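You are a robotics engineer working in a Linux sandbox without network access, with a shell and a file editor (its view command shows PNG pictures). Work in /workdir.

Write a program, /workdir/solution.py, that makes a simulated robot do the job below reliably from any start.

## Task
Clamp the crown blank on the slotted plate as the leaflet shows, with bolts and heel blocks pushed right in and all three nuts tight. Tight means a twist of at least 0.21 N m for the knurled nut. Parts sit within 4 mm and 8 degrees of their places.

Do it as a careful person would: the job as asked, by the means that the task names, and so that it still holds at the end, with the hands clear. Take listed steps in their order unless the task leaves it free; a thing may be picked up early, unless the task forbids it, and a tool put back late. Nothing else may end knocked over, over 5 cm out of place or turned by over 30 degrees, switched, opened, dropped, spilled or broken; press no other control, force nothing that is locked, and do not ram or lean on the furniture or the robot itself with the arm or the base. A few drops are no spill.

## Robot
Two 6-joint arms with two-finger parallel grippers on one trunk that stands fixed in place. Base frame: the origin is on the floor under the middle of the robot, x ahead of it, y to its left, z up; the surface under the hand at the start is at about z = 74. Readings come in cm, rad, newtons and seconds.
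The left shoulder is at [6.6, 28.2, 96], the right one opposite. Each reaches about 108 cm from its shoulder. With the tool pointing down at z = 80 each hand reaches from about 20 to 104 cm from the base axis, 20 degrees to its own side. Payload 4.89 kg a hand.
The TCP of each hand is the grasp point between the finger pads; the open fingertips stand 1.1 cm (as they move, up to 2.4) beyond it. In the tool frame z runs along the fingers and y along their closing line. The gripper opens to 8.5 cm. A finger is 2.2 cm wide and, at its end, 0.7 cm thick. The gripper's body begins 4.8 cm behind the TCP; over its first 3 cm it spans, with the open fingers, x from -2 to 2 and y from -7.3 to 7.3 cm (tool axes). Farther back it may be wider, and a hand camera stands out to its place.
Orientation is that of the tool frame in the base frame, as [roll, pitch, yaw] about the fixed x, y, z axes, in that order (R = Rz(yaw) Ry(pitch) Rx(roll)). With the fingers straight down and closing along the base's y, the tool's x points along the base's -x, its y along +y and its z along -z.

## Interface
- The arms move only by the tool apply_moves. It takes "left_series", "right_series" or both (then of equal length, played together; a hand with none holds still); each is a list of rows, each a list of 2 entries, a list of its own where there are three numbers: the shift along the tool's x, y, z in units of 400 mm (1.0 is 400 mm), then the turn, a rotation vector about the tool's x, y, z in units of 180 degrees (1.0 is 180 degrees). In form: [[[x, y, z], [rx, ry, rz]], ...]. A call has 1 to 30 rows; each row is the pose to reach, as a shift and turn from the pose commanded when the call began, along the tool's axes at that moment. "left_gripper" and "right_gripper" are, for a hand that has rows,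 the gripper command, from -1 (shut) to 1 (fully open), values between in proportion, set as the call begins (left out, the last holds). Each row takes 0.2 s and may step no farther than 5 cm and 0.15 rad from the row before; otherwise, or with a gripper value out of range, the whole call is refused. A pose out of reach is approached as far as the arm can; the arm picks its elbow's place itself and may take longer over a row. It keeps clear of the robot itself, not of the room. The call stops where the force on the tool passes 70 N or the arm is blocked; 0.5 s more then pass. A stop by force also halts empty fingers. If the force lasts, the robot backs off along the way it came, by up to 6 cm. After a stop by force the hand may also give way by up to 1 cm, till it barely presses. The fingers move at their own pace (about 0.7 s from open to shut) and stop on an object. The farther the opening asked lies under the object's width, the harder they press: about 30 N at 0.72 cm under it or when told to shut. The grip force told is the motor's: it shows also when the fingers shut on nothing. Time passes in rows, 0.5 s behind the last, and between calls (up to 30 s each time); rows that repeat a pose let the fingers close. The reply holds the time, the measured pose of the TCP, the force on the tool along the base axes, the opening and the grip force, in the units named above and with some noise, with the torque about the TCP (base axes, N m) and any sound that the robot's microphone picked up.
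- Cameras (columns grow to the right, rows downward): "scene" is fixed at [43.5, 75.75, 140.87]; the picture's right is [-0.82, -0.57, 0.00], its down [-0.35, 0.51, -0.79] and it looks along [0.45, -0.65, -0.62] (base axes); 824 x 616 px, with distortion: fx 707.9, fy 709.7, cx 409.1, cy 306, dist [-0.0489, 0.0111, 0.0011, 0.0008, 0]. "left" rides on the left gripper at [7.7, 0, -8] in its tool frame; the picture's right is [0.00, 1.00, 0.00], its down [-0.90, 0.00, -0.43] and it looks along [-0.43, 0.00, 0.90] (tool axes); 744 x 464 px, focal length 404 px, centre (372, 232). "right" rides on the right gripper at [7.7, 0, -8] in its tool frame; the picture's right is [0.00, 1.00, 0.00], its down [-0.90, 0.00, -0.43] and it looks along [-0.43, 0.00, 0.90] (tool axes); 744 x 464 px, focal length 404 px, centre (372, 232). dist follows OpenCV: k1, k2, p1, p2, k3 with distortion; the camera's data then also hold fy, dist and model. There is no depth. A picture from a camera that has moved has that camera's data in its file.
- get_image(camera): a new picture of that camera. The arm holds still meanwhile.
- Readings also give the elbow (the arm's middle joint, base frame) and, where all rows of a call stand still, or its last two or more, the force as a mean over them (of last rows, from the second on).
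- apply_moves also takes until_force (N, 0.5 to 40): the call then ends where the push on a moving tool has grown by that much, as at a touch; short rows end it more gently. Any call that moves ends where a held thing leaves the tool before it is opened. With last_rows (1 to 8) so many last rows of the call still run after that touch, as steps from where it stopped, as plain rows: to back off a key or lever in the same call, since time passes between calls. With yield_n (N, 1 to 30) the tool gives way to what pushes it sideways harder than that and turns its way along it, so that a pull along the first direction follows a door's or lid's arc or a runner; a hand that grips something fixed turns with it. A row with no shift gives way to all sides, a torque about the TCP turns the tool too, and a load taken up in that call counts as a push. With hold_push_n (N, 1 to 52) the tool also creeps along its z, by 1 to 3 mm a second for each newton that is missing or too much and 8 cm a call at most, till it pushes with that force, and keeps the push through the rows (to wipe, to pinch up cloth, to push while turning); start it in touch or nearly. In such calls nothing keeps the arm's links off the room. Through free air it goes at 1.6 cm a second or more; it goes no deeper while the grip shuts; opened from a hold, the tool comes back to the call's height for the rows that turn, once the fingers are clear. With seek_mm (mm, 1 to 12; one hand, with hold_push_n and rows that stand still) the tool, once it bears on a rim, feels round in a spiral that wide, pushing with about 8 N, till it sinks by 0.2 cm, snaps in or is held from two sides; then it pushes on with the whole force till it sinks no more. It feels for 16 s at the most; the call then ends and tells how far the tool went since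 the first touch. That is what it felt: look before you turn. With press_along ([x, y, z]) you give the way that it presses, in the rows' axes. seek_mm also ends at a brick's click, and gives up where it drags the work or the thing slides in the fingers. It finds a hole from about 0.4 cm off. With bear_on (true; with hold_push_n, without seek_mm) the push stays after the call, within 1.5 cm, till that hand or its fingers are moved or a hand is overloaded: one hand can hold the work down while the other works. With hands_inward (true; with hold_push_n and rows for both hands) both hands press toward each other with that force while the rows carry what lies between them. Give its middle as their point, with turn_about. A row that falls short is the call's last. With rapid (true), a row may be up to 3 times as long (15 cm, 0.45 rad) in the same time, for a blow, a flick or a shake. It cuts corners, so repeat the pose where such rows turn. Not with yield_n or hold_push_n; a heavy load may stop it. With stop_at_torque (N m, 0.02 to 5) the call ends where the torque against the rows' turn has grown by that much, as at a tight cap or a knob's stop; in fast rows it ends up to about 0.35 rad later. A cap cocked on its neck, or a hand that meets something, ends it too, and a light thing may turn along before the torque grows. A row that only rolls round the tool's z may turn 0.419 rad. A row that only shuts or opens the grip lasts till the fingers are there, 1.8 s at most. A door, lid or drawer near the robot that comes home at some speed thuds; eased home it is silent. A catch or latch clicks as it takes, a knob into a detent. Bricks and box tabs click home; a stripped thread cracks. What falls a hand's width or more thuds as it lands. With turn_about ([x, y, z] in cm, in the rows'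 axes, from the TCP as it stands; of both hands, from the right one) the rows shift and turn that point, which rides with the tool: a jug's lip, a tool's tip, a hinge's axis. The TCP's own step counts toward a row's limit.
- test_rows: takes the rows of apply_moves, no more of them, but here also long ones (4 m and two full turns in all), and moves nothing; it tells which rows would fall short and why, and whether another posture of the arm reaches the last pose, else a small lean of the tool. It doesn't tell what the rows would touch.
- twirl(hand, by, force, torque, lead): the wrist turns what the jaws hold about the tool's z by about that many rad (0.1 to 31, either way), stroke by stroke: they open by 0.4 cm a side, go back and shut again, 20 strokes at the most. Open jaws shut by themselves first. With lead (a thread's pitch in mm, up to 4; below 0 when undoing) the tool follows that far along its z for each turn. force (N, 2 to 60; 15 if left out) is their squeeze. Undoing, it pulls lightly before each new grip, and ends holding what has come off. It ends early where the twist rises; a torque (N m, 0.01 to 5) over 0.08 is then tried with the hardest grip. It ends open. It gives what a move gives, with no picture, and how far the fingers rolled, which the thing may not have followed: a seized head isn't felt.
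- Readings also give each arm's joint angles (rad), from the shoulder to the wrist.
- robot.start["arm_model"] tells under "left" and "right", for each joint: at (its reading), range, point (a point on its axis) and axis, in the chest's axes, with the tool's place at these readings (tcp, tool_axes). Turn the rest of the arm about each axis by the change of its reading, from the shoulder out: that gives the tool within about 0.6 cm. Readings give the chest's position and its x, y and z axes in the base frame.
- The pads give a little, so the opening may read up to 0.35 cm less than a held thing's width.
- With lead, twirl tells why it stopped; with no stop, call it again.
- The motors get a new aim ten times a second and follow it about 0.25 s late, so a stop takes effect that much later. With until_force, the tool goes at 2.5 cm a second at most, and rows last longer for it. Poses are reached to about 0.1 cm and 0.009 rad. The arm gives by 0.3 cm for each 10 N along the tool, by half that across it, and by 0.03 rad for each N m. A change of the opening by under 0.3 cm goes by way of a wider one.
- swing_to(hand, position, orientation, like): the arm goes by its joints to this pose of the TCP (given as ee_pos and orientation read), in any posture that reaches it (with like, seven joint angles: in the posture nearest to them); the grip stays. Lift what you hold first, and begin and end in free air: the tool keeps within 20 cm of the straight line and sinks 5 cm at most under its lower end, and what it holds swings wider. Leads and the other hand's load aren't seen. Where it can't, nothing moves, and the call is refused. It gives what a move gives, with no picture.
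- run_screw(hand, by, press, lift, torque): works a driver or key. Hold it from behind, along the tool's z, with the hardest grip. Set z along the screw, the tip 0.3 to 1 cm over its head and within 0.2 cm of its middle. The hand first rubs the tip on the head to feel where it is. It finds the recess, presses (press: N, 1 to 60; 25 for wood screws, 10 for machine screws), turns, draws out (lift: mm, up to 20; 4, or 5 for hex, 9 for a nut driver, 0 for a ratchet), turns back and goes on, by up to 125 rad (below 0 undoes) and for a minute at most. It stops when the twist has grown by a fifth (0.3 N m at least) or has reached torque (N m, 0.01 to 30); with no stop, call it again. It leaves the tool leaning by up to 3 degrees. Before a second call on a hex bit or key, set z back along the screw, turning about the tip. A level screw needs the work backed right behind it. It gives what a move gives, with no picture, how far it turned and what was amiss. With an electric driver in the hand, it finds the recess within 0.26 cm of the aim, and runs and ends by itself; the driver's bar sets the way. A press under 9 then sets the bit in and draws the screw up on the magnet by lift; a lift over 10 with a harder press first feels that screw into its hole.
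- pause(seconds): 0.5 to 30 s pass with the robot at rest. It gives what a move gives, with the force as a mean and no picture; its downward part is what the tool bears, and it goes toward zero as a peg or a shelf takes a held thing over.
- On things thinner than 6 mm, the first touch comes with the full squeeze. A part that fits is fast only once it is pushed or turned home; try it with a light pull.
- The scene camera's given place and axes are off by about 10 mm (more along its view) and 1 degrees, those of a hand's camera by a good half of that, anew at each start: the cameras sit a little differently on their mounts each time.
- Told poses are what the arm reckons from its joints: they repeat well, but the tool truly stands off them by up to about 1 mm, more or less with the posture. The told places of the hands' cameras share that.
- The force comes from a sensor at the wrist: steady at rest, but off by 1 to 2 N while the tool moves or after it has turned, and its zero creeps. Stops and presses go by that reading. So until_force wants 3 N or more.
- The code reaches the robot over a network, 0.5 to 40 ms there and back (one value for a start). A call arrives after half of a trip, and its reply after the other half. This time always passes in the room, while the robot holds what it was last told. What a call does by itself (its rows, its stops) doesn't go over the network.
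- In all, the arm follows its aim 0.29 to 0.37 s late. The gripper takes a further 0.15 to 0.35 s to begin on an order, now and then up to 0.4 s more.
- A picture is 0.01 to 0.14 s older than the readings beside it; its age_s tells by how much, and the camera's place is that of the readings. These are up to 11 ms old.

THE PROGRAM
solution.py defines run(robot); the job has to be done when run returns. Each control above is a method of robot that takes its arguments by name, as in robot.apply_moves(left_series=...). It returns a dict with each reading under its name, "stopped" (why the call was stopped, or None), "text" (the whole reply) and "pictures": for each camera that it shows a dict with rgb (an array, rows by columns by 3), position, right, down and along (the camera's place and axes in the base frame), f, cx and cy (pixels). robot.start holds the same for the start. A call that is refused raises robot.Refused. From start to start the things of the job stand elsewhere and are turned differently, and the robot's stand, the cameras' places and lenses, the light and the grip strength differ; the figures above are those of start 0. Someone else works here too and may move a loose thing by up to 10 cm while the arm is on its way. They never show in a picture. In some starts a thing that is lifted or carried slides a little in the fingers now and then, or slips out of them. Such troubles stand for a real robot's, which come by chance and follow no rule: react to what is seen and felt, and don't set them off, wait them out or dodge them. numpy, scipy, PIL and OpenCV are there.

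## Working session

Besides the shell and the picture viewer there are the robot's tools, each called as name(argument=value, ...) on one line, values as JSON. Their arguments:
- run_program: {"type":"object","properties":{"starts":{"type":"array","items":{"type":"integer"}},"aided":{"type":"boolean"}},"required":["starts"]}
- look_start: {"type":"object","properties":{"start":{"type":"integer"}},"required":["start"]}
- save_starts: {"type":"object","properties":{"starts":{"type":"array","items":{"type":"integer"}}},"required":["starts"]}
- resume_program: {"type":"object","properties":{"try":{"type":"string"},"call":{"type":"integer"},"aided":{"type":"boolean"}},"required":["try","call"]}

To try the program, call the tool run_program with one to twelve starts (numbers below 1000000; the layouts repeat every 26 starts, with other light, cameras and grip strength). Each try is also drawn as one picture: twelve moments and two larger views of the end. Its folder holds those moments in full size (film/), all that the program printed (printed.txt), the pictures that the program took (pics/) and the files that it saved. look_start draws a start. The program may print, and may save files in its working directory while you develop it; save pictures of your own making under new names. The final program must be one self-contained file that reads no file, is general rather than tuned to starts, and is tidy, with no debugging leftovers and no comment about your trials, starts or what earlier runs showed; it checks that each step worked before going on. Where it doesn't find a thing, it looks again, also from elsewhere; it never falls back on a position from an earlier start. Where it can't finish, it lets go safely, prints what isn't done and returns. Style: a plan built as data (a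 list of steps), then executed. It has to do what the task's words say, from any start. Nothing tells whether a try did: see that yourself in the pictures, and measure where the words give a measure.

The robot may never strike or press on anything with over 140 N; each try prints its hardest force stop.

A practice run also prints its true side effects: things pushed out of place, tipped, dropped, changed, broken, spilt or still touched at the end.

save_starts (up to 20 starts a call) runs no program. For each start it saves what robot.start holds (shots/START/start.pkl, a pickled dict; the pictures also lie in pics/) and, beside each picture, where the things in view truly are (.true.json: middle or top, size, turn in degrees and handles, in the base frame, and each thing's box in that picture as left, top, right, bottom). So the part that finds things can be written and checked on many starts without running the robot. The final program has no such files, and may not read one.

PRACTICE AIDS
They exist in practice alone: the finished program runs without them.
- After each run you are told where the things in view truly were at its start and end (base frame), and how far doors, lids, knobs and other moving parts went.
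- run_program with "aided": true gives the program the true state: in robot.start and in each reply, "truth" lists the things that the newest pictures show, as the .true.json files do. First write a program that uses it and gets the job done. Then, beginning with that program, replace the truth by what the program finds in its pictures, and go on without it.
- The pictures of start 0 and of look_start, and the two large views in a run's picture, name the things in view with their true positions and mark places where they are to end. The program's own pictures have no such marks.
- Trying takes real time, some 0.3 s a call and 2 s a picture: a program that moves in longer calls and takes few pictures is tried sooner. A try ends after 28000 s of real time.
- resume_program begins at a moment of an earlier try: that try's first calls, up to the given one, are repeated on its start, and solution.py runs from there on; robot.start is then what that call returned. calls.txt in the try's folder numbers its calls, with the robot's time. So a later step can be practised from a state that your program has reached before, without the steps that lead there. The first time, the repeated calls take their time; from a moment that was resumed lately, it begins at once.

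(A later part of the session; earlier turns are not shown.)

View /workdir/v/a.png

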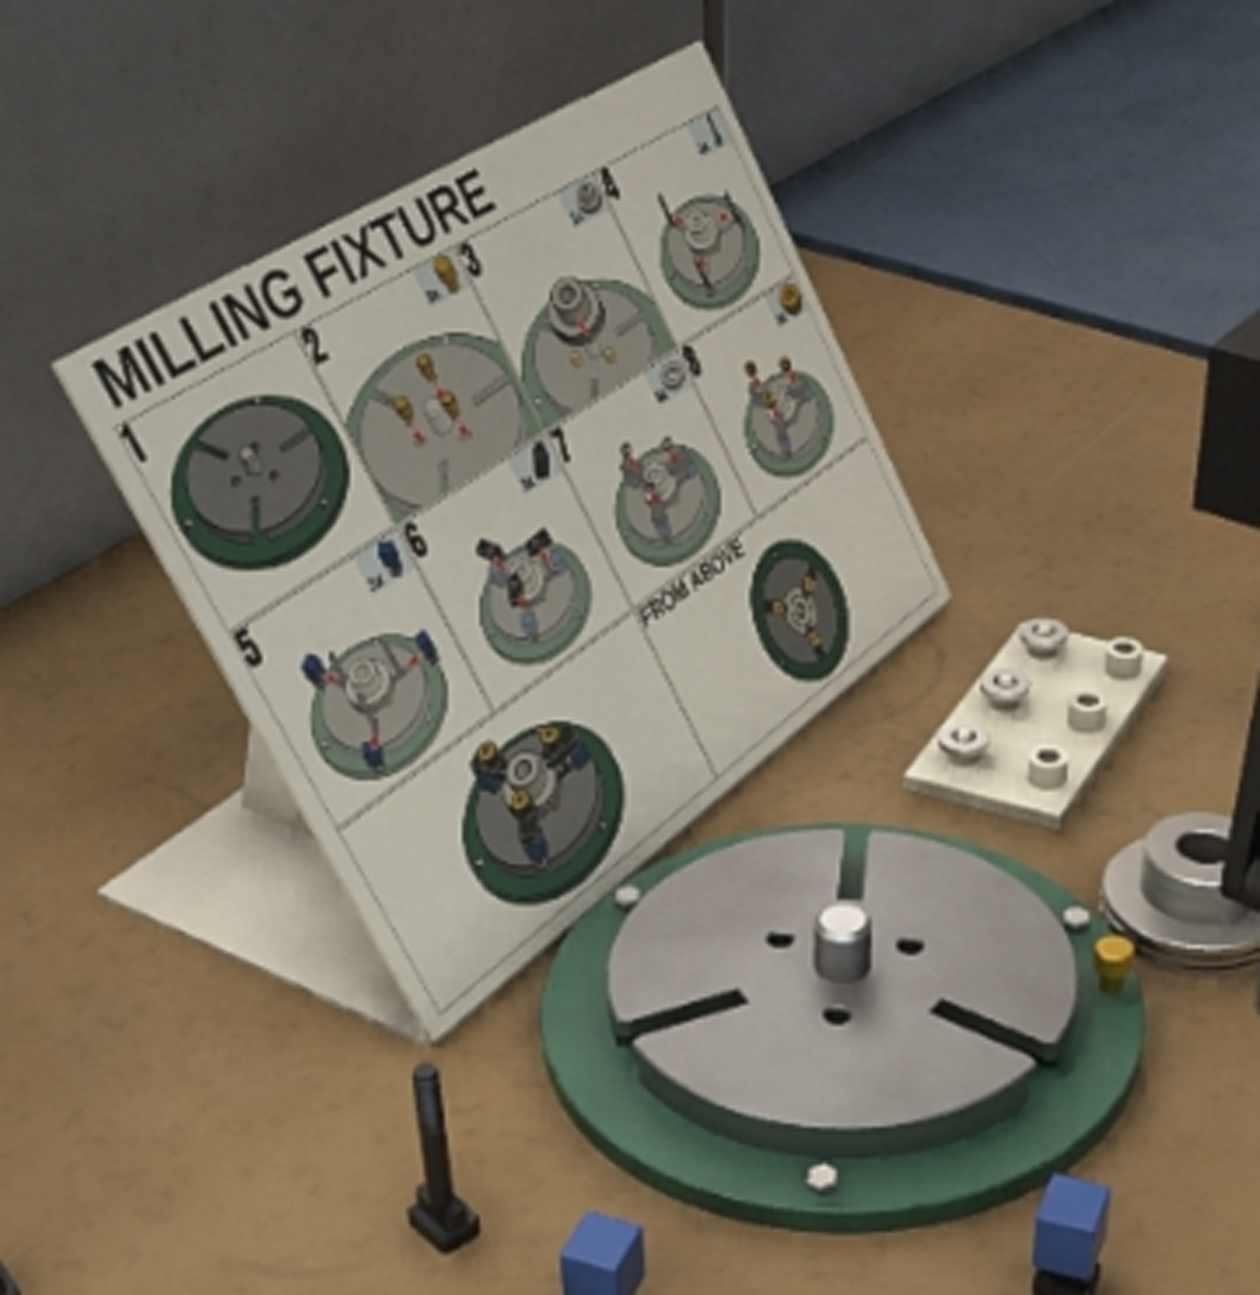

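View /workdir/v/s0.png

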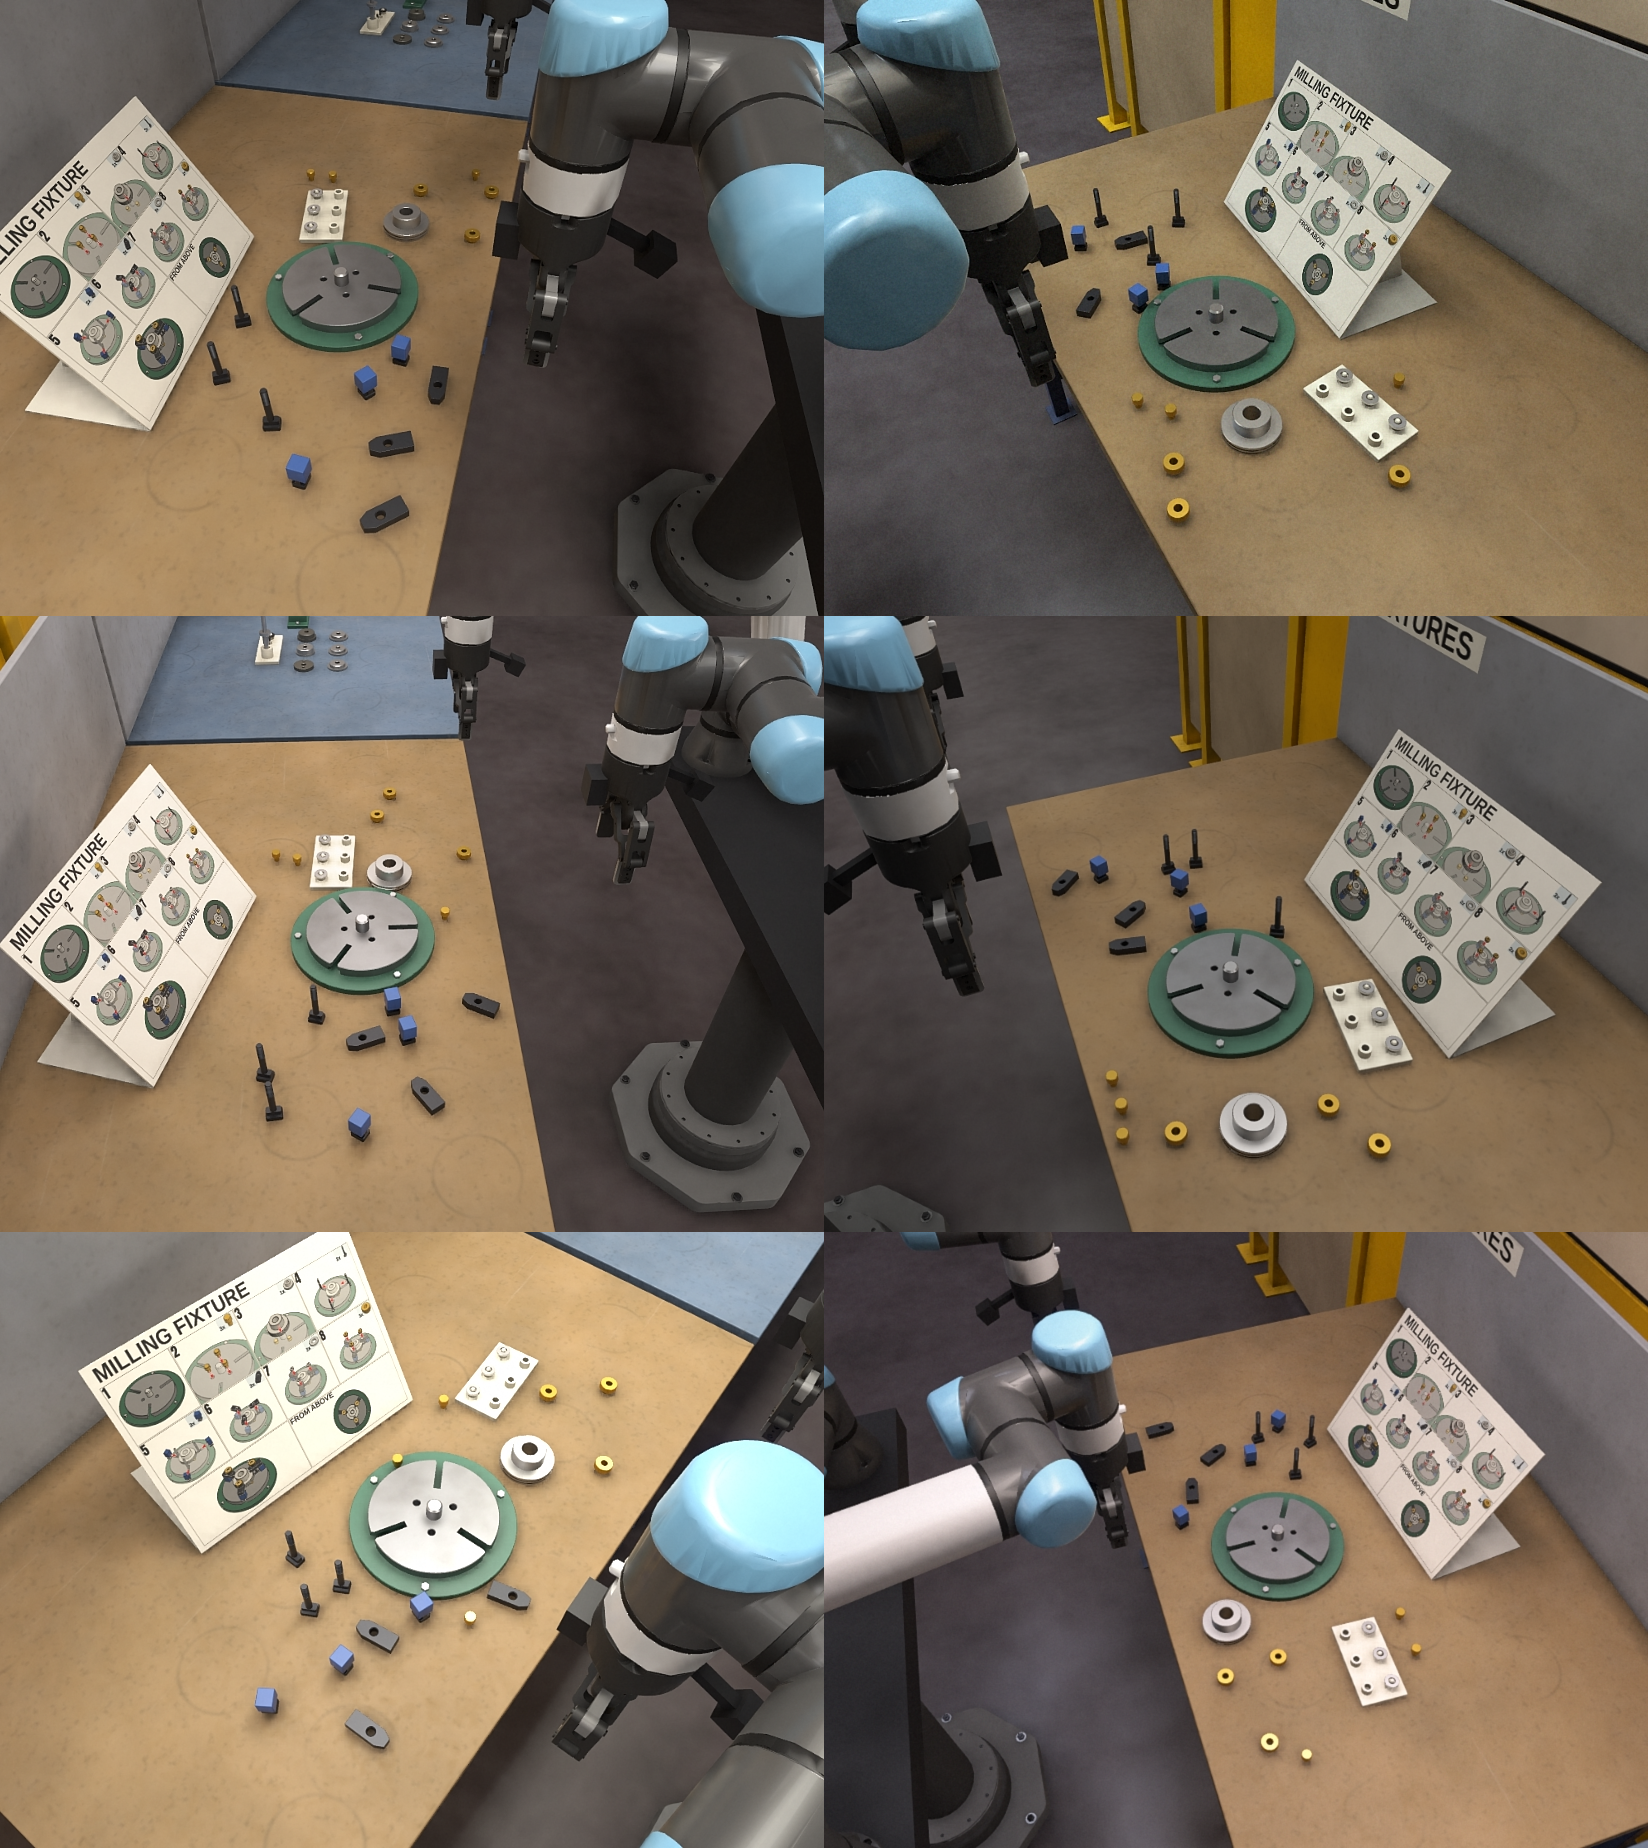

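View /workdir/v/s1.png

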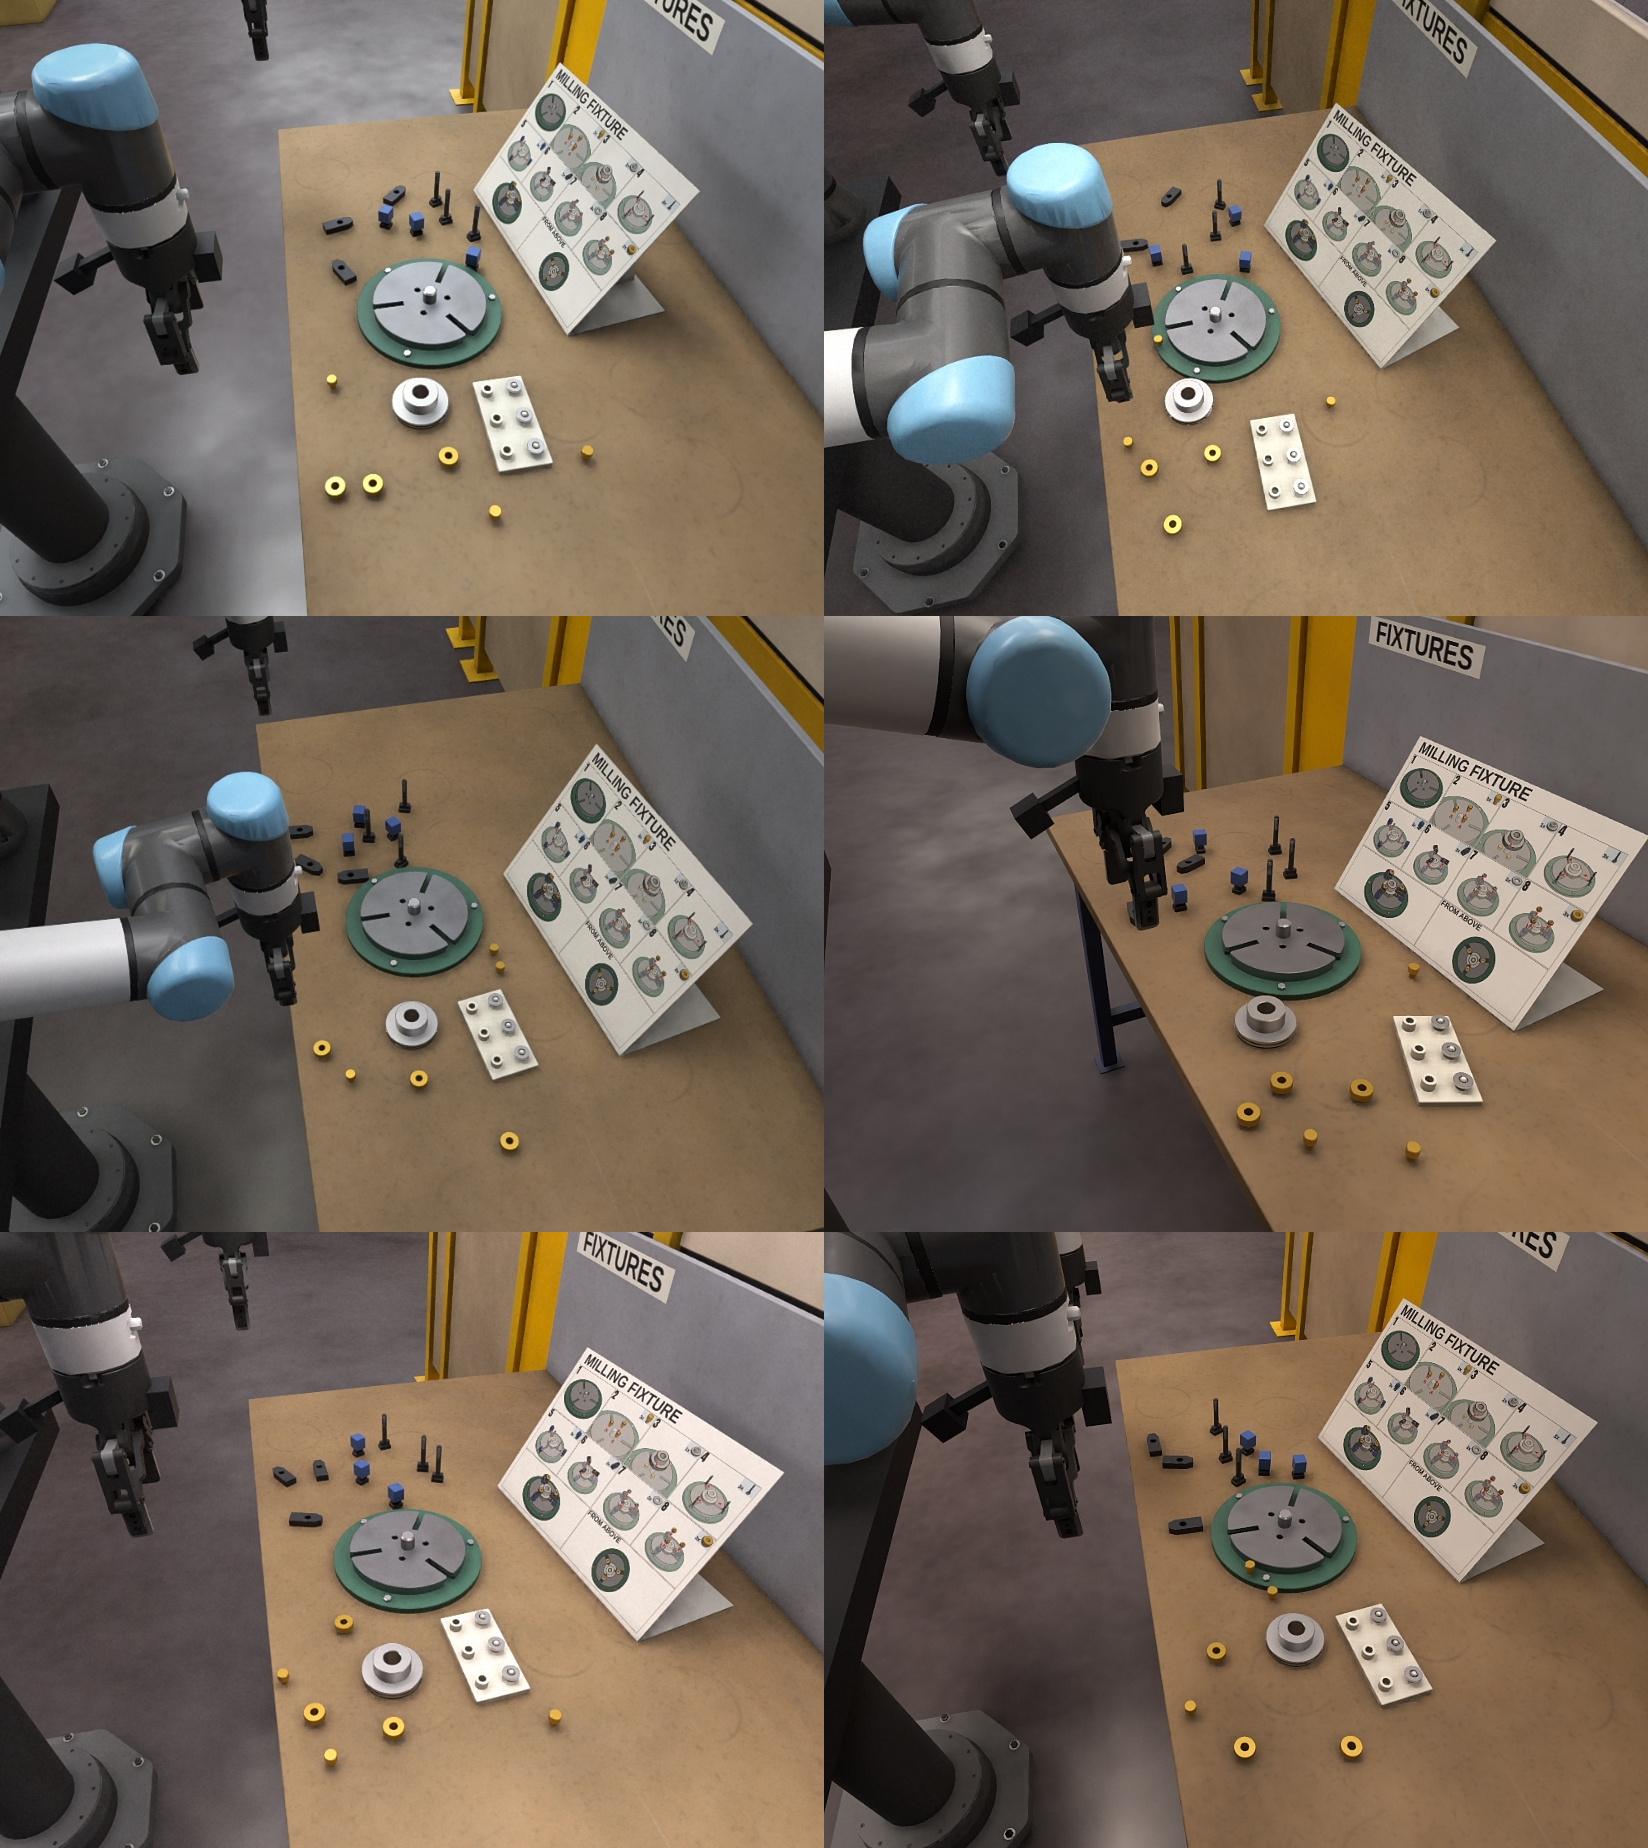

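```bash
cd /workdir; cat > tr.py <<'E'
import json,pickle,numpy as np
def truth(i):
    T={}
    for c in ('scene','left','right'):
        for t in json.load(open(f'shots/{i}/pics/000_{c}.true.json'))['things']:
            T[(t['name'],tuple(t['centre']))]=t
    return list(T.values())
if __name__=='__main__':
  for i in range(26):
    s=pickle.load(open(f'shots/{i}/start.pkl','rb'))
    T=truth(i)
    print(i,len(T),s['left_ee_pos'],s['right_ee_pos'],s['chest position'],s['pictures']['scene']['position'])
    o=''
    for n in sorted(set(t['name'] for t in T)):
        o+=' '+n.split()[-1][:2]+n[0]+':'+' '.join('%.0f,%.0f'%(t['centre'][0],t['centre'][1])+('/%.0f'%t['yaw'] if n[0] in 'hst' else '')+('' if t['foot_top_z'][0] in(74.0,75.8) else '@%.1f'%t['foot_top_z'][0])+('T%d'%t['tilt'] if t['tilt'] else '') for t in T if t['name']==n)
    print('   ',o)
  print(set((t['name'],tuple(t['size'])) for i in range(26) for t in truth(i)))
E
python3 tr.py
```

```text
0 16 [58.79, 30.87, 107.13] [64.83, -21.23, 104.58] [0.01, 0.01, 96.01] [ 43.5   75.75 140.87]
     wac:93,-9 94,-14 95,-19 blc:79,-6 blh:73,17/15 86,28/13 87,35/-5 bur:67,-10 67,0 79,2@75.2 cls:72,29/92 79,40/-149 71,39/15 bot:94,28/-13 88,39/4 105,40/-19
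1 16 [52.65, 30.37, 102.42] [63.45, -19.67, 102.61] [-0.02, -0.01, 96.0] [ 56.5   73.35 146.01]
     wac:93,-10 94,-15 96,-20 blc:77,-16 blh:70,15/-6 74,22/-39 78,38/87 bur:95,-27 99,-26 67,-34 cls:64,19/-86 68,30/-154 66,40/-138 bot:96,14/30 95,25/30 85,31/16
2 16 [51.93, 21.1, 107.77] [52.45, -19.84, 105.17] [0.0, -0.0, 96.0] [ 47.54 -64.8  147.93]
     wac:93,-20 94,-25 94,-30 blc:78,-20 blh:75,10/16 81,13/-30 73,31/-29 bur:66,-8 100,-25 69,-12 cls:68,15/-136 81,27/-6 66,33/30 bot:82,20/-32 91,28/-35 79,36/-2
3 16 [50.63, 23.93, 109.13] [64.91, -20.24, 102.44] [-0.02, -0.01, 96.01] [ 80.06  99.21 171.35]
     wac:91,-11 90,-16 90,-22 blc:78,-12 blh:78,20/12 76,26/16 84,42/-34 bur:95,-16 68,-1 99,-18 cls:64,20/151 83,26/-161 74,36/124 bot:90,21/-17 98,32/-15 96,38/6
4 16 [51.84, 21.19, 103.82] [51.33, -22.54, 105.67] [-0.0, 0.02, 96.0] [ 57.94 -71.14 147.12]
     wac:101,-20 100,-25 99,-30 blc:77,-33 blh:83,4/3 84,13/33 72,22/21 bur:62,-25 62,-20 61,-29 cls:71,4/-13 74,11/-148 65,23/45 bot:95,-3/-30 84,20/2 89,20/-16
5 16 [52.33, 20.3, 108.0] [50.98, -23.33, 103.37] [0.01, -0.02, 96.0] [ 54.71  42.98 163.83]
     wac:92,-24 92,-30 93,-35 blc:78,-19 blh:76,12/-19 80,24/0 84,34/34 bur:70,9 95,-20 93,-5@75.2 cls:67,2/13 79,18/-173 72,29/1 bot:87,15/28 95,16/-2 88,21/28
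6 16 [52.02, 20.9, 110.4] [54.12, -14.56, 109.97] [0.01, 0.01, 96.0] [ 53.05 -79.6  185.33]
     wac:92,-24 91,-29 91,-34 blc:69,-14 blh:67,9/-161 93,28/35 85,21/-5 bur:97,-30 74,-41 98,-22 cls:71,17/-103 78,25/-151 69,36/-177 bot:92,14/-10 98,22/21 88,26/3
7 16 [60.47, 31.63, 108.65] [51.01, -23.2, 100.63] [0.01, -0.0, 96.0] [ 66.07 -67.25 149.35]
     wac:92,-20 92,-25 92,-30 blc:78,-20 blh:93,8/-33 85,20/13 79,23/-34 bur:84,-38 65,-14 99,-32 cls:69,11/-65 70,24/-166 83,32/-134 bot:96,16/12 91,22/12 91,28/21
8 16 [53.33, 17.28, 107.26] [66.84, -22.58, 102.38] [-0.01, -0.01, 96.0] [ 73.6  -57.61 157.34]
     wac:90,-25 90,-30 89,-35 blc:75,-16 blh:74,18/3 92,12/-22 93,26/-170 bur:72,-3@75.2 99,-22 64,-21 cls:65,4/-133 70,24/174 80,37/46 bot:80,14/2 88,22/-4 91,32/-35
9 16 [62.72, 39.09, 104.86] [60.59, -17.76, 102.07] [0.01, 0.0, 96.0] [ 65.15 -78.49 183.68]
     wac:92,-12 93,-17 94,-22 blc:78,-13 blh:74,28/-6 77,36/-17 83,31/23 bur:67,-20 95,-5 95,-1 cls:74,21/-5 66,26/135 65,36/175 bot:83,23/32 87,38/-19 78,31/-16
10 16 [52.66, 19.19, 109.81] [54.08, -24.62, 102.35] [-0.02, 0.0, 96.01] [ 38.54 -77.65 136.46]
     wac:93,-32 91,-36 88,-41 blc:72,-21 blh:85,13/28 73,12/-5 84,30/-102 bur:77,-46 68,-40 97,-21 cls:65,13/79 80,25/22 78,34/-137 bot:96,14/-14 88,8/-31 98,23/-9
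11 16 [61.98, 18.3, 108.92] [50.45, -24.51, 105.73] [0.01, -0.01, 96.02] [ 65.07 -77.02 141.25]
     wac:90,-23 90,-28 91,-34 blc:75,-28 blh:84,9/18 80,18/32 81,28/24 bur:65,-40 94,-41 61,-26 cls:68,8/162 72,23/-88 65,22/-62 bot:94,15/-23 92,19/-19 87,30/10
12 16 [53.67, 27.18, 100.61] [53.4, -17.01, 108.45] [0.01, 0.01, 96.01] [ 59.7  -61.1  148.72]
     wac:92,-16 92,-21 93,-27 blc:79,-17 blh:84,21/-15 90,18/-4 82,27/28 bur:78,-9 75,-4@75.2 62,-25 cls:67,9/-2 68,26/166 64,33/-89 bot:78,19/28 78,26/14 78,35/28
13 16 [62.84, 33.11, 106.87] [50.9, -23.59, 105.93] [-0.0, 0.0, 96.0] [ 46.96 -42.74 164.76]
     wac:92,-24 94,-29 96,-34 blc:78,-18 blh:78,13/20 80,26/17 78,39/-91 bur:84,-36@73.5T75 99,1 68,-19 cls:66,17/99 71,27/-145 68,42/-117 bot:78,21/-7 91,19/-17 98,23/-21
14 16 [54.1, 34.52, 103.03] [68.63, -24.88, 102.32] [0.02, 0.01, 96.0] [ 40.19 -97.64 156.43]
     wac:99,-10 96,-15 94,-20 blc:77,-14 blh:82,18/-61 80,29/-15 76,30/-1 bur:71,-36 69,3 97,-25 cls:62,22/117 75,18/-164 77,35/180 bot:97,23/23 91,18/27 91,30/-26
15 16 [51.39, 22.46, 110.03] [52.09, -20.63, 107.59] [-0.02, 0.0, 96.0] [ 49.01 -58.82 150.31]
     wac:98,-19 97,-24 96,-29 blc:77,-14 blh:83,24/4 79,31/4 70,35/-38 bur:92,-3@75.2 64,-29 75,-36 cls:68,19/161 72,28/172 65,46/-124 bot:91,23/10 87,18/-5 89,33/-27
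16 16 [62.06, 31.32, 104.81] [65.53, -23.21, 103.11] [0.01, 0.01, 96.0] [ 39.49   9.69 182.52]
     wac:100,-23 100,-28 99,-33 blc:73,-16 blh:71,9/142 72,19/39 76,31/35 bur:80,-15 96,-6 66,-14 cls:63,17/101 66,28/-150 67,42/-161 bot:83,14/-21 82,22/-24 91,34/-10
17 16 [54.13, 14.57, 105.29] [65.92, -28.33, 104.5] [-0.02, -0.01, 95.99] [ 58.48  41.85 160.24]
     wac:92,-32 92,-38 92,-43 blc:76,-31 blh:76,12/-4 83,15/-37 76,23/12 bur:88,-49 97,-24 86,-27 cls:78,4/-152 68,12/150 69,26/-129 bot:97,10/-6 95,1/40 96,16/11
18 16 [52.36, 19.94, 108.52] [62.23, -25.6, 110.39] [0.0, -0.01, 95.99] [ 69.8   79.31 138.52]
     wac:88,-20 89,-25 90,-30 blc:69,-11 blh:81,13/22 89,14/17 77,23/16 bur:62,-32 90,-38 96,-2 cls:66,16/95 74,17/156 75,40/24 bot:83,24/23 92,23/4 99,24/15
19 16 [51.56, 33.29, 103.29] [60.37, -14.53, 109.64] [0.01, -0.0, 96.01] [ 57.79  78.13 147.24]
     wac:101,-14 98,-18 96,-22 blc:78,-9 blh:82,24/81 87,22/-6 79,40/-23 bur:74,4@75.2 62,-15 71,9@75.2 cls:67,20/-143 67,35/-160 80,48/-34 bot:76,31/-10 86,28/-39 95,30/15
20 16 [50.1, 33.72, 108.86] [62.31, -17.73, 101.63] [0.01, 0.01, 96.02] [ 62.49 -64.61 139.84]
     wac:96,-10 96,-15 97,-20 blc:78,-14 blh:83,30/-35 76,26/-19 83,36/4 bur:62,-6 70,-22 62,-11 cls:69,28/83 77,38/-84 67,50/146 bot:86,24/11 97,27/-25 90,36/30
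21 16 [61.87, 33.28, 101.53] [57.67, -17.8, 103.93] [-0.02, -0.01, 95.98] [ 47.19 -69.75 147.21]
     wac:95,-16 95,-21 95,-26 blc:68,-13 blh:73,18/33 81,24/3 87,37/3 bur:93,9 101,-26 83,-32 cls:69,7/-176 77,13/17 75,41/-35 bot:87,12/-35 96,20/-24 94,34/-31
22 16 [67.75, 32.25, 106.06] [68.04, -23.06, 100.9] [0.02, 0.0, 95.99] [ 46.04   3.9  178.69]
     wac:91,-21 91,-26 91,-31 blc:77,-22 blh:72,8/-33 90,12/-34 94,35/31 bur:73,-15 74,-7@75.2 95,-29 cls:65,22/157 73,26/-14 70,39/-178 bot:87,20/-15 80,13/0 85,34/2
23 16 [52.77, 18.74, 99.75] [64.75, -28.71, 103.82] [-0.02, -0.01, 96.0] [ 52.36  40.94 163.33]
     wac:95,-23 96,-28 98,-34 blc:82,-27 blh:86,16/-10 91,9/13 89,22/-8 bur:99,-44 78,-20 91,-41 cls:72,8/179 75,18/-153 83,26/140 bot:99,11/18 94,20/-19 91,16/39
24 16 [51.8, 21.44, 104.8] [61.54, -18.44, 110.27] [0.01, 0.0, 96.0] [ 21.47 -59.47 135.9 ]
     wac:94,-23 93,-28 93,-34 blc:73,-15 blh:76,15/19 80,24/1 94,24/76 bur:97,10 65,-6 87,-15 cls:68,6/-56 73,22/-24 67,33/-159 bot:85,20/18 95,16/-17 88,32/-16
25 16 [66.92, 34.88, 102.48] [53.76, -15.76, 100.56] [-0.02, -0.0, 96.01] [ 56.06 -62.65 151.01]
     wac:94,-16 95,-21 95,-26 blc:77,-20 blh:79,14/32 80,28/10 82,35/107 bur:81,-35 66,-12 98,-10 cls:66,8/-176 70,30/-170 75,40/-178 bot:96,14/33 98,26/-35 84,29/-6
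{('rest button', (1.6, 1.6, 2.2)), ('heel block', (2.2, 2.4, 4.3)), ('strap clamp', (5.8, 2.4, 1.4)), ('clamp washer', (2.4, 2.4, 0.4)), ('crown blank', (8.4, 8.4, 3.8)), ('tee bolt', (2.4, 1.8, 7.9))}
```

look_start(start=13)

```text
time_s: 0.0
left_ee_pos: [62.84, 33.11, 106.87]
left_orientation: [3.14, -0.002, 3.14]
left_ft_force: [0.0, 0.0, 0.0]
left_wrist_torque: [0.0, 0.0, 0.0]
left_finger_gap: 8.53
left_finger_force: 0.1
left_joint angles: [-0.079, 0.175, 0.0, 1.569, 1.744, 1.573, -0.08]
left_elbow: [13.42, 41.89, 137.9]
right_ee_pos: [50.9, -23.59, 105.93]
right_orientation: [-3.141, 0.0, 3.141]
right_ft_force: [0.0, 0.0, 0.0]
right_wrist_torque: [0.0, 0.0, 0.0]
right_finger_gap: 8.53
right_finger_force: 0.1
right_joint angles: [0.108, -0.04, 0.0, 1.826, 1.785, 1.571, 0.11]
right_elbow: [4.18, -41.49, 138.48]
chest position: [-0.0, 0.0, 96.0]
chest axes: [[1.0, 0.0, 0.0], [0.0, 1.0, 0.0], [0.0, 0.0, 1.0]]
pictures: runs/003_start13/pics/000_scene.png, runs/003_start13/pics/000_right.png, runs/003_start13/pics/000_left.png
```

View /workdir/runs/003_start13/pics/000_scene.png

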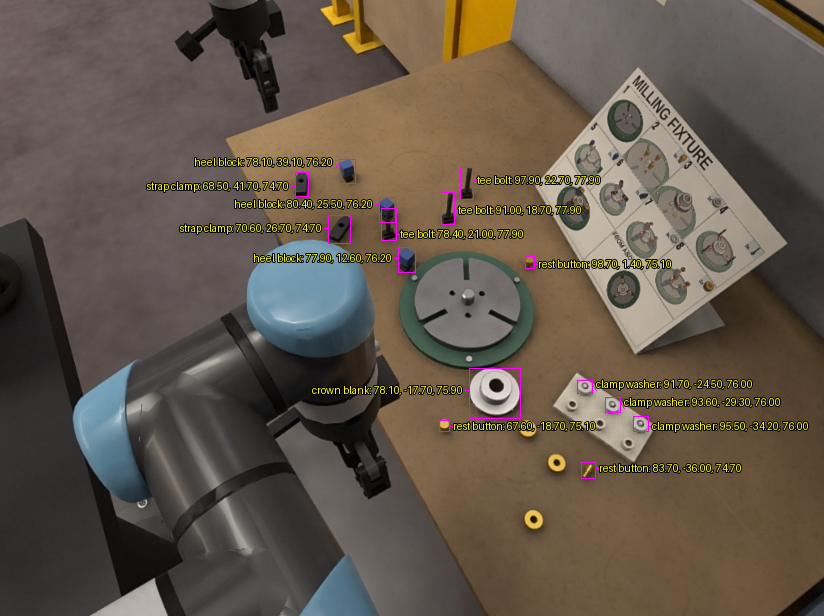

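```bash
cd /workdir; python3 -c "
import cv2,numpy as np
ims=[cv2.resize(cv2.imread(f'shots/{i}/pics/000_scene.png'),None,fx=.7,fy=.7,interpolation=cv2.INTER_AREA) for i in range(14,26)]
cv2.imwrite('v/a.png',np.vstack([np.hstack(ims[k*3:k*3+3]) for k in range(4)]))
"
```

```text
(no output)
```

View /workdir/v/a.png

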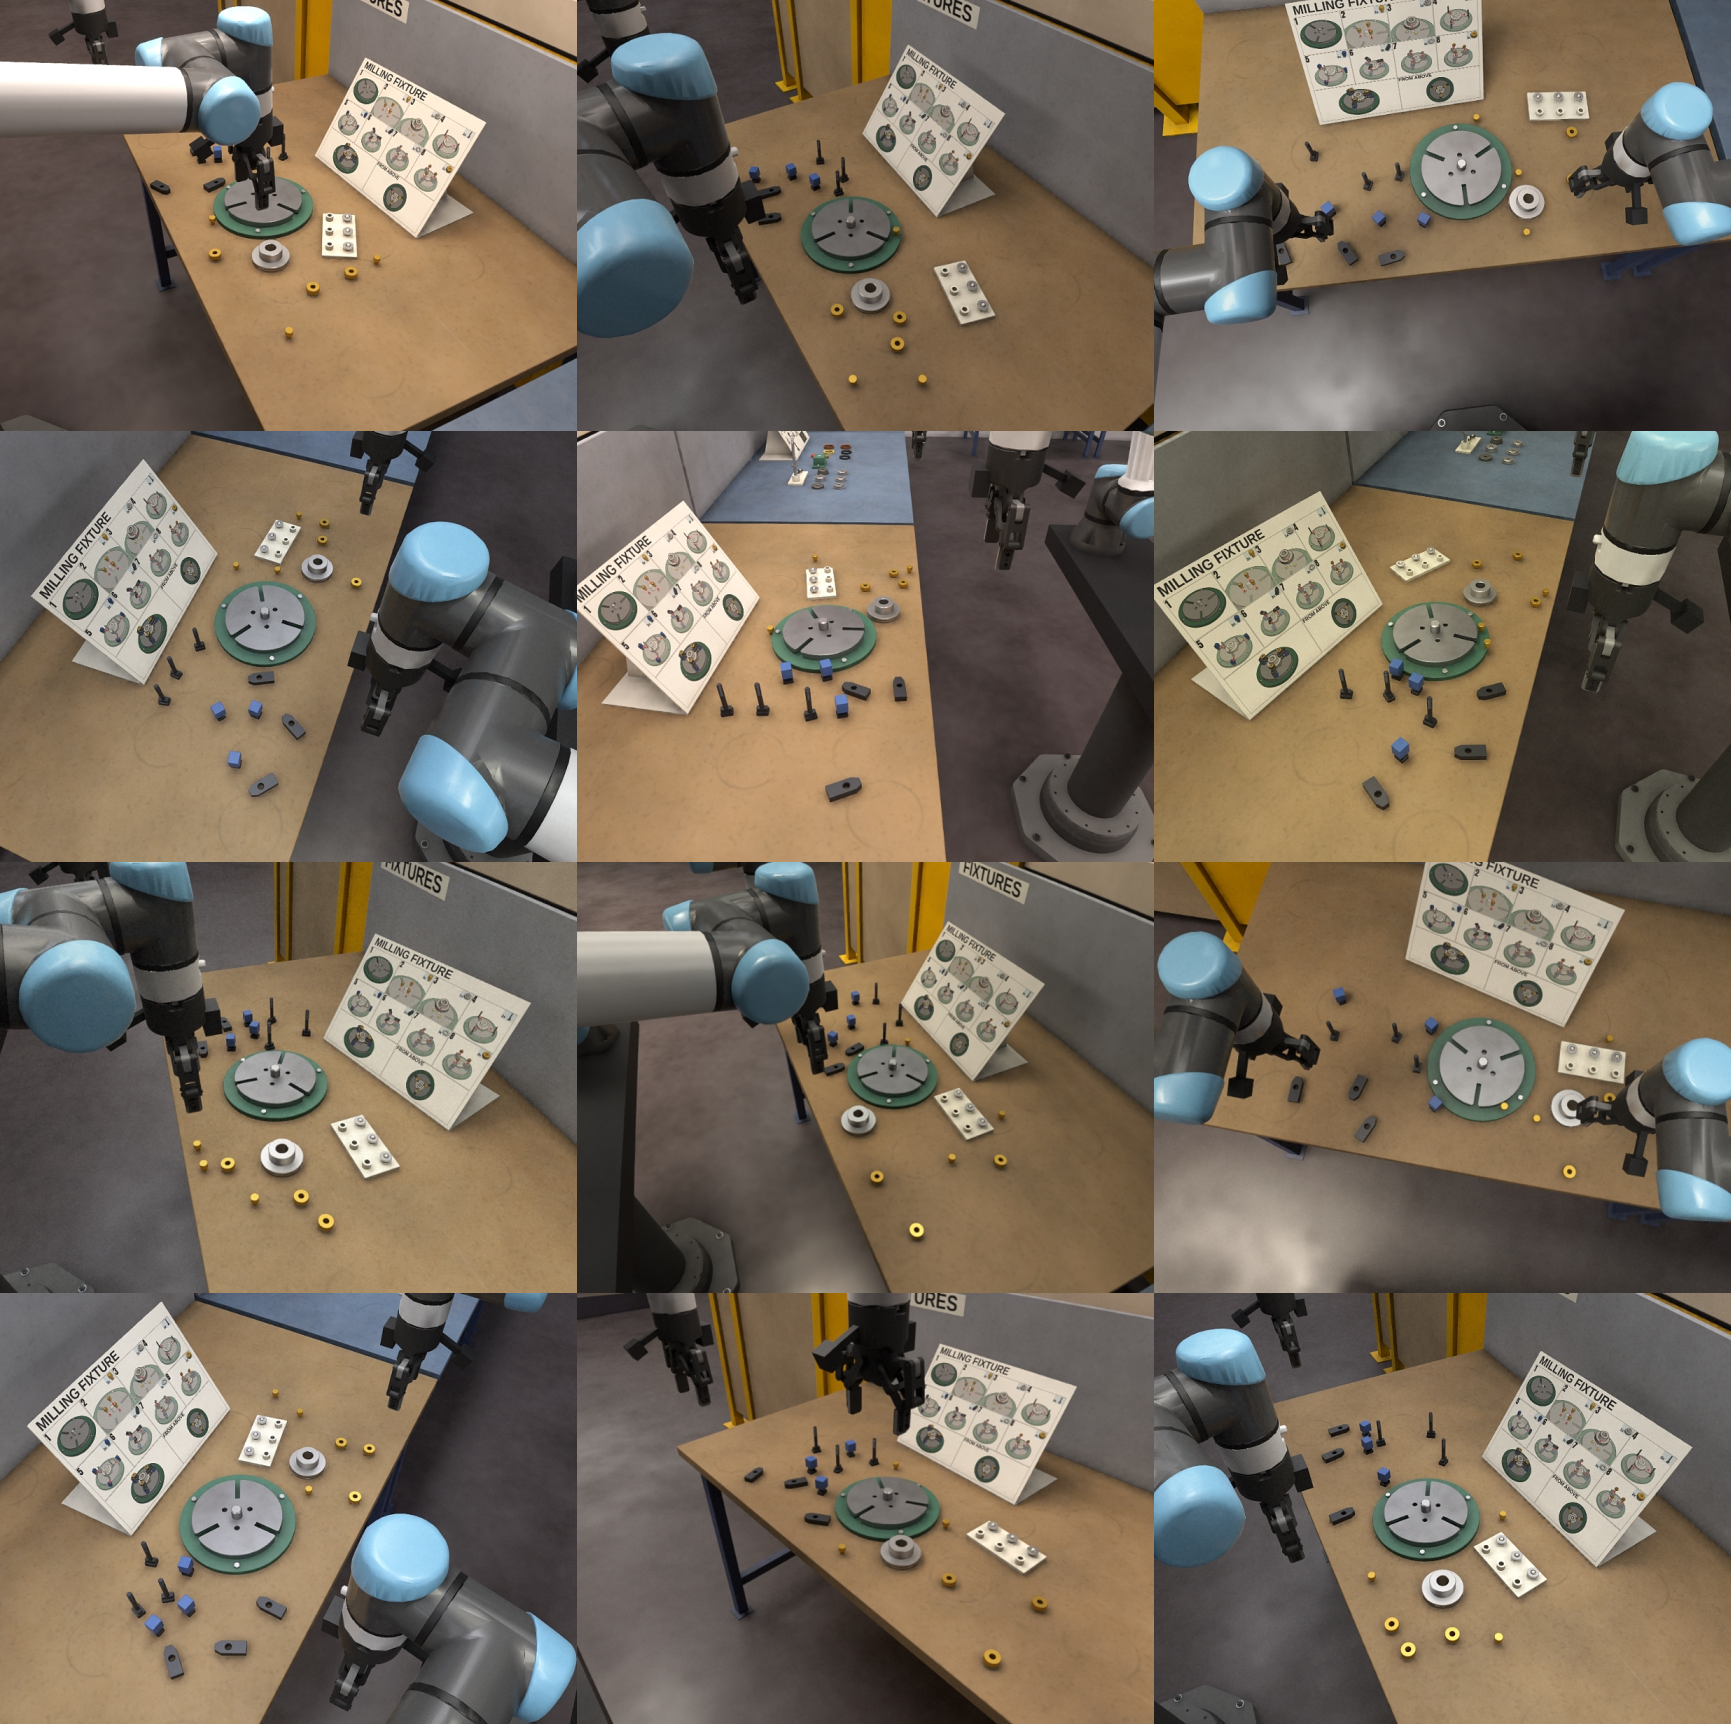

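```bash
cd /workdir; mkdir -p dev; cat > dev/base0.py <<'E'
import numpy as np, cv2, pickle, time
from scipy.spatial.transform import Rotation as Rot

def unit(v):
    v=np.asarray(v,float); return v/np.linalg.norm(v)
def Rz(a): return Rot.from_rotvec([0,0,a]).as_matrix()
def Ry(a): return Rot.from_rotvec([0,a,0]).as_matrix()
def Rx(a): return Rot.from_rotvec([a,0,0]).as_matrix()
DOWN=np.diag([-1.,1,-1])
def down(yaw=0,tilt=0):
    "yaw: heading the camera looks toward; tilt: fingers point toward the heading"
    return Rz(yaw)@Ry(-tilt)@DOWN
CAMP=np.array([7.7,0,-8.]); CAMA=np.array([-.4305,0,.9026])
rad=np.radians
class Arm:
    def __init__(s,robot,side):
        s.r=robot; s.side=side; s.take(robot.start); s.sync(); s.log=[]
    def take(s,rep):
        s.rep=rep; k=s.side
        s.p=np.array(rep[k+'_ee_pos'],float); s.R=Rot.from_euler('xyz',rep[k+'_orientation']).as_matrix()
        s.F=np.array(rep[k+'_ft_force']); s.T=np.array(rep[k+'_wrist_torque']); s.gap=rep[k+'_finger_gap']; s.gf=rep[k+'_finger_force']; s.q=np.array(rep[k+'_joint angles'])
    def sync(s): s.cp=s.p.copy(); s.cR=s.R.copy()
    def rows(s,poses):
        return [[list(map(float,s.cR.T@(p-s.cp)/40)),list(map(float,Rot.from_matrix(s.cR.T@R).as_rotvec()/np.pi))] for p,R in poses]
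    def play(s,poses,grip=None,**kw):
        for i in range(0,len(poses),30):
            ch=poses[i:i+30]
            a={s.side+'_series':s.rows(ch)}
            if grip is not None: a[s.side+'_gripper']=float(np.clip(grip/8.5*2-1,-1,1))
            rep=s.r.apply_moves(**a,**kw); s.take(rep)
            if rep['stopped']:
                s.sync(); return rep
            s.cp,s.cR=ch[-1][0].copy(),ch[-1][1].copy()
        return rep
    def line(s,p0,R0,p,R,step=4.5,astep=.14):
        rv=Rot.from_matrix(R0.T@R).as_rotvec()
        n=max(1,int(np.ceil(max(np.linalg.norm(p-p0)/step,np.linalg.norm(rv)/astep))))
        return [(p0+(p-p0)*k/n,R0@Rot.from_rotvec(rv*k/n).as_matrix()) for k in range(1,n+1)]
    def go(s,p=None,R=None,grip=None,step=4.5,wait=0,**kw):
        p=s.cp if p is None else np.array(p,float); R=s.cR if R is None else R
        return s.play(s.line(s.cp,s.cR,p,R,step)+[(p,R)]*wait,grip,**kw)
    def show(s,tag=''):
        print(tag,s.side,'t',s.rep['time_s'],'p',s.p,'err',np.round(s.p-s.cp,2),'rerr',np.round(Rot.from_matrix(s.R@s.cR.T).as_rotvec(),4),'F',s.F,'T',s.T,'gap',s.gap,s.gf,'stop',s.rep['stopped'])
    def aim(s,pt,dist,yaw=0,tilt=0,up=0):
        R=down(yaw,tilt); a=Ry(up)@CAMA
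        return np.array(pt,float)-R@(CAMP+a*dist),R
    def pic(s,tag='',cam=None):
        cam=cam or s.side
        rep=s.r.get_image(camera=cam); s.take(rep); 
        P=rep['pictures'][cam]; LOG.append((tag,cam,{k:v for k,v in rep.items()})); return P
LOG=[]
def dump(): pickle.dump(LOG,open('log.pkl','wb'))
E
cat > dev/e1.py <<'E'
def run(robot):
    L=Arm(robot,'left'); R=Arm(robot,'right')
    import os; print(os.getcwd(), [a for a in dir(robot) if a[0]!='_'])
    R.go([55,-40,105])
    print(R.rep['text']); print(R.rep.keys(), R.rep['pictures'].keys())
    L.go([70,20,105]); L.show()
    L.go(*L.aim([112,12,87],42,0,rad(25),rad(5)),wait=2); L.show(); L.pic('leaf')
    print(L.rep['text'])
    for y in (24,12,0):
        for x,z in ((116,93),(109,83)):
            L.go(*L.aim([x,y,z],23,0,rad(25),rad(5)),wait=2); L.show(); L.pic('leaf')
    L.go([80,10,100],down())
    c=[86,10,77]
    for yaw in (0,60,120,60,0,-60,-120):
        L.go(*L.aim(c,28,rad(yaw),0,rad(5)),wait=2); L.show(); print(L.q); L.pic('plate')
    L.go(R=down(rad(-40)))
    L.go(*L.aim(c,28,0,rad(-22),rad(5)),wait=2); L.show(); L.pic('plate')
    L.pic('s','scene')
    dump()
E
cat dev/base0.py dev/e1.py > solution.py
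python3 -c "
import numpy as np,json
def bp(cam,u,v,z):
    c=json.load(open(f'start0/pics/000_{cam}.json'))
    d=np.array(c['along'])+np.array(c['right'])*(u-c['cx'])/c['f']+np.array(c['down'])*(v-c['cy'])/c['f']
    p=np.array(c['position']); return p+d*(z-p[2])/d[2]
print(bp('right',657,354,80),bp('scene',421,294,80),bp('scene',303,327,74),bp('scene',451,201,74))
for z in (95,98,100,102): print(bp('scene',195,134,z),bp('scene',380,42,z))
"
```

```text
[86.99869959  8.4852095  80.        ] [87.61125613  8.83348162 80.        ] [101.78598166  18.77222049  74.        ] [103.42992616 -25.00944009  74.        ]
[127.28130028  11.47212999  95.        ] [129.68986815 -38.97503187  95.        ]
[121.80181694  15.67604562  98.        ] [124.05285912 -31.47175968  98.        ]
[118.14882805  18.47865604 100.        ] [120.29485309 -26.46957821 100.        ]
[114.49583915  21.28126647 102.        ] [116.53684707 -21.46739675 102.        ]
```

```bash
cd /workdir; cat > dev/e1.py <<'E'
def run(robot):
    L=Arm(robot,'left'); R=Arm(robot,'right')
    R.go([50,-48,105])
    print(R.rep['text']); print(R.rep.keys(), R.rep['pictures'].keys())
    L.go([70,10,105]); L.show()
    L.go(*L.aim([110.5,-3,87],42,0,rad(34),rad(8)),wait=2); L.show(); L.pic('leaf')
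    print(L.rep['text'])
    for y in (8,-14):
        for x,z in ((114,93),(109.5,86),(105,79)):
            L.go(*L.aim([x,y,z],17,0,rad(34),rad(12)),wait=2); L.show(); L.pic('leaf')
    L.go([80,10,100],down())
    c=[87,8.5,77]
    for yaw in (0,60,120,60,0,-60,-120):
        L.go(*L.aim(c,28,rad(yaw),0,rad(5)),wait=2); L.show(); print(L.q); L.pic('plate')
    L.go(R=down(rad(-40)))
    L.go(*L.aim(c,28,0,rad(-22),rad(5)),wait=2); L.show(); L.pic('plate')
    L.pic('s','scene')
    dump()
E
cat dev/base0.py dev/e1.py > solution.py; python3 -c "
from solution import *
print(Ry(rad(10))@CAMA)"
```

```text
[-0.26722489  0.          0.96364302]
```

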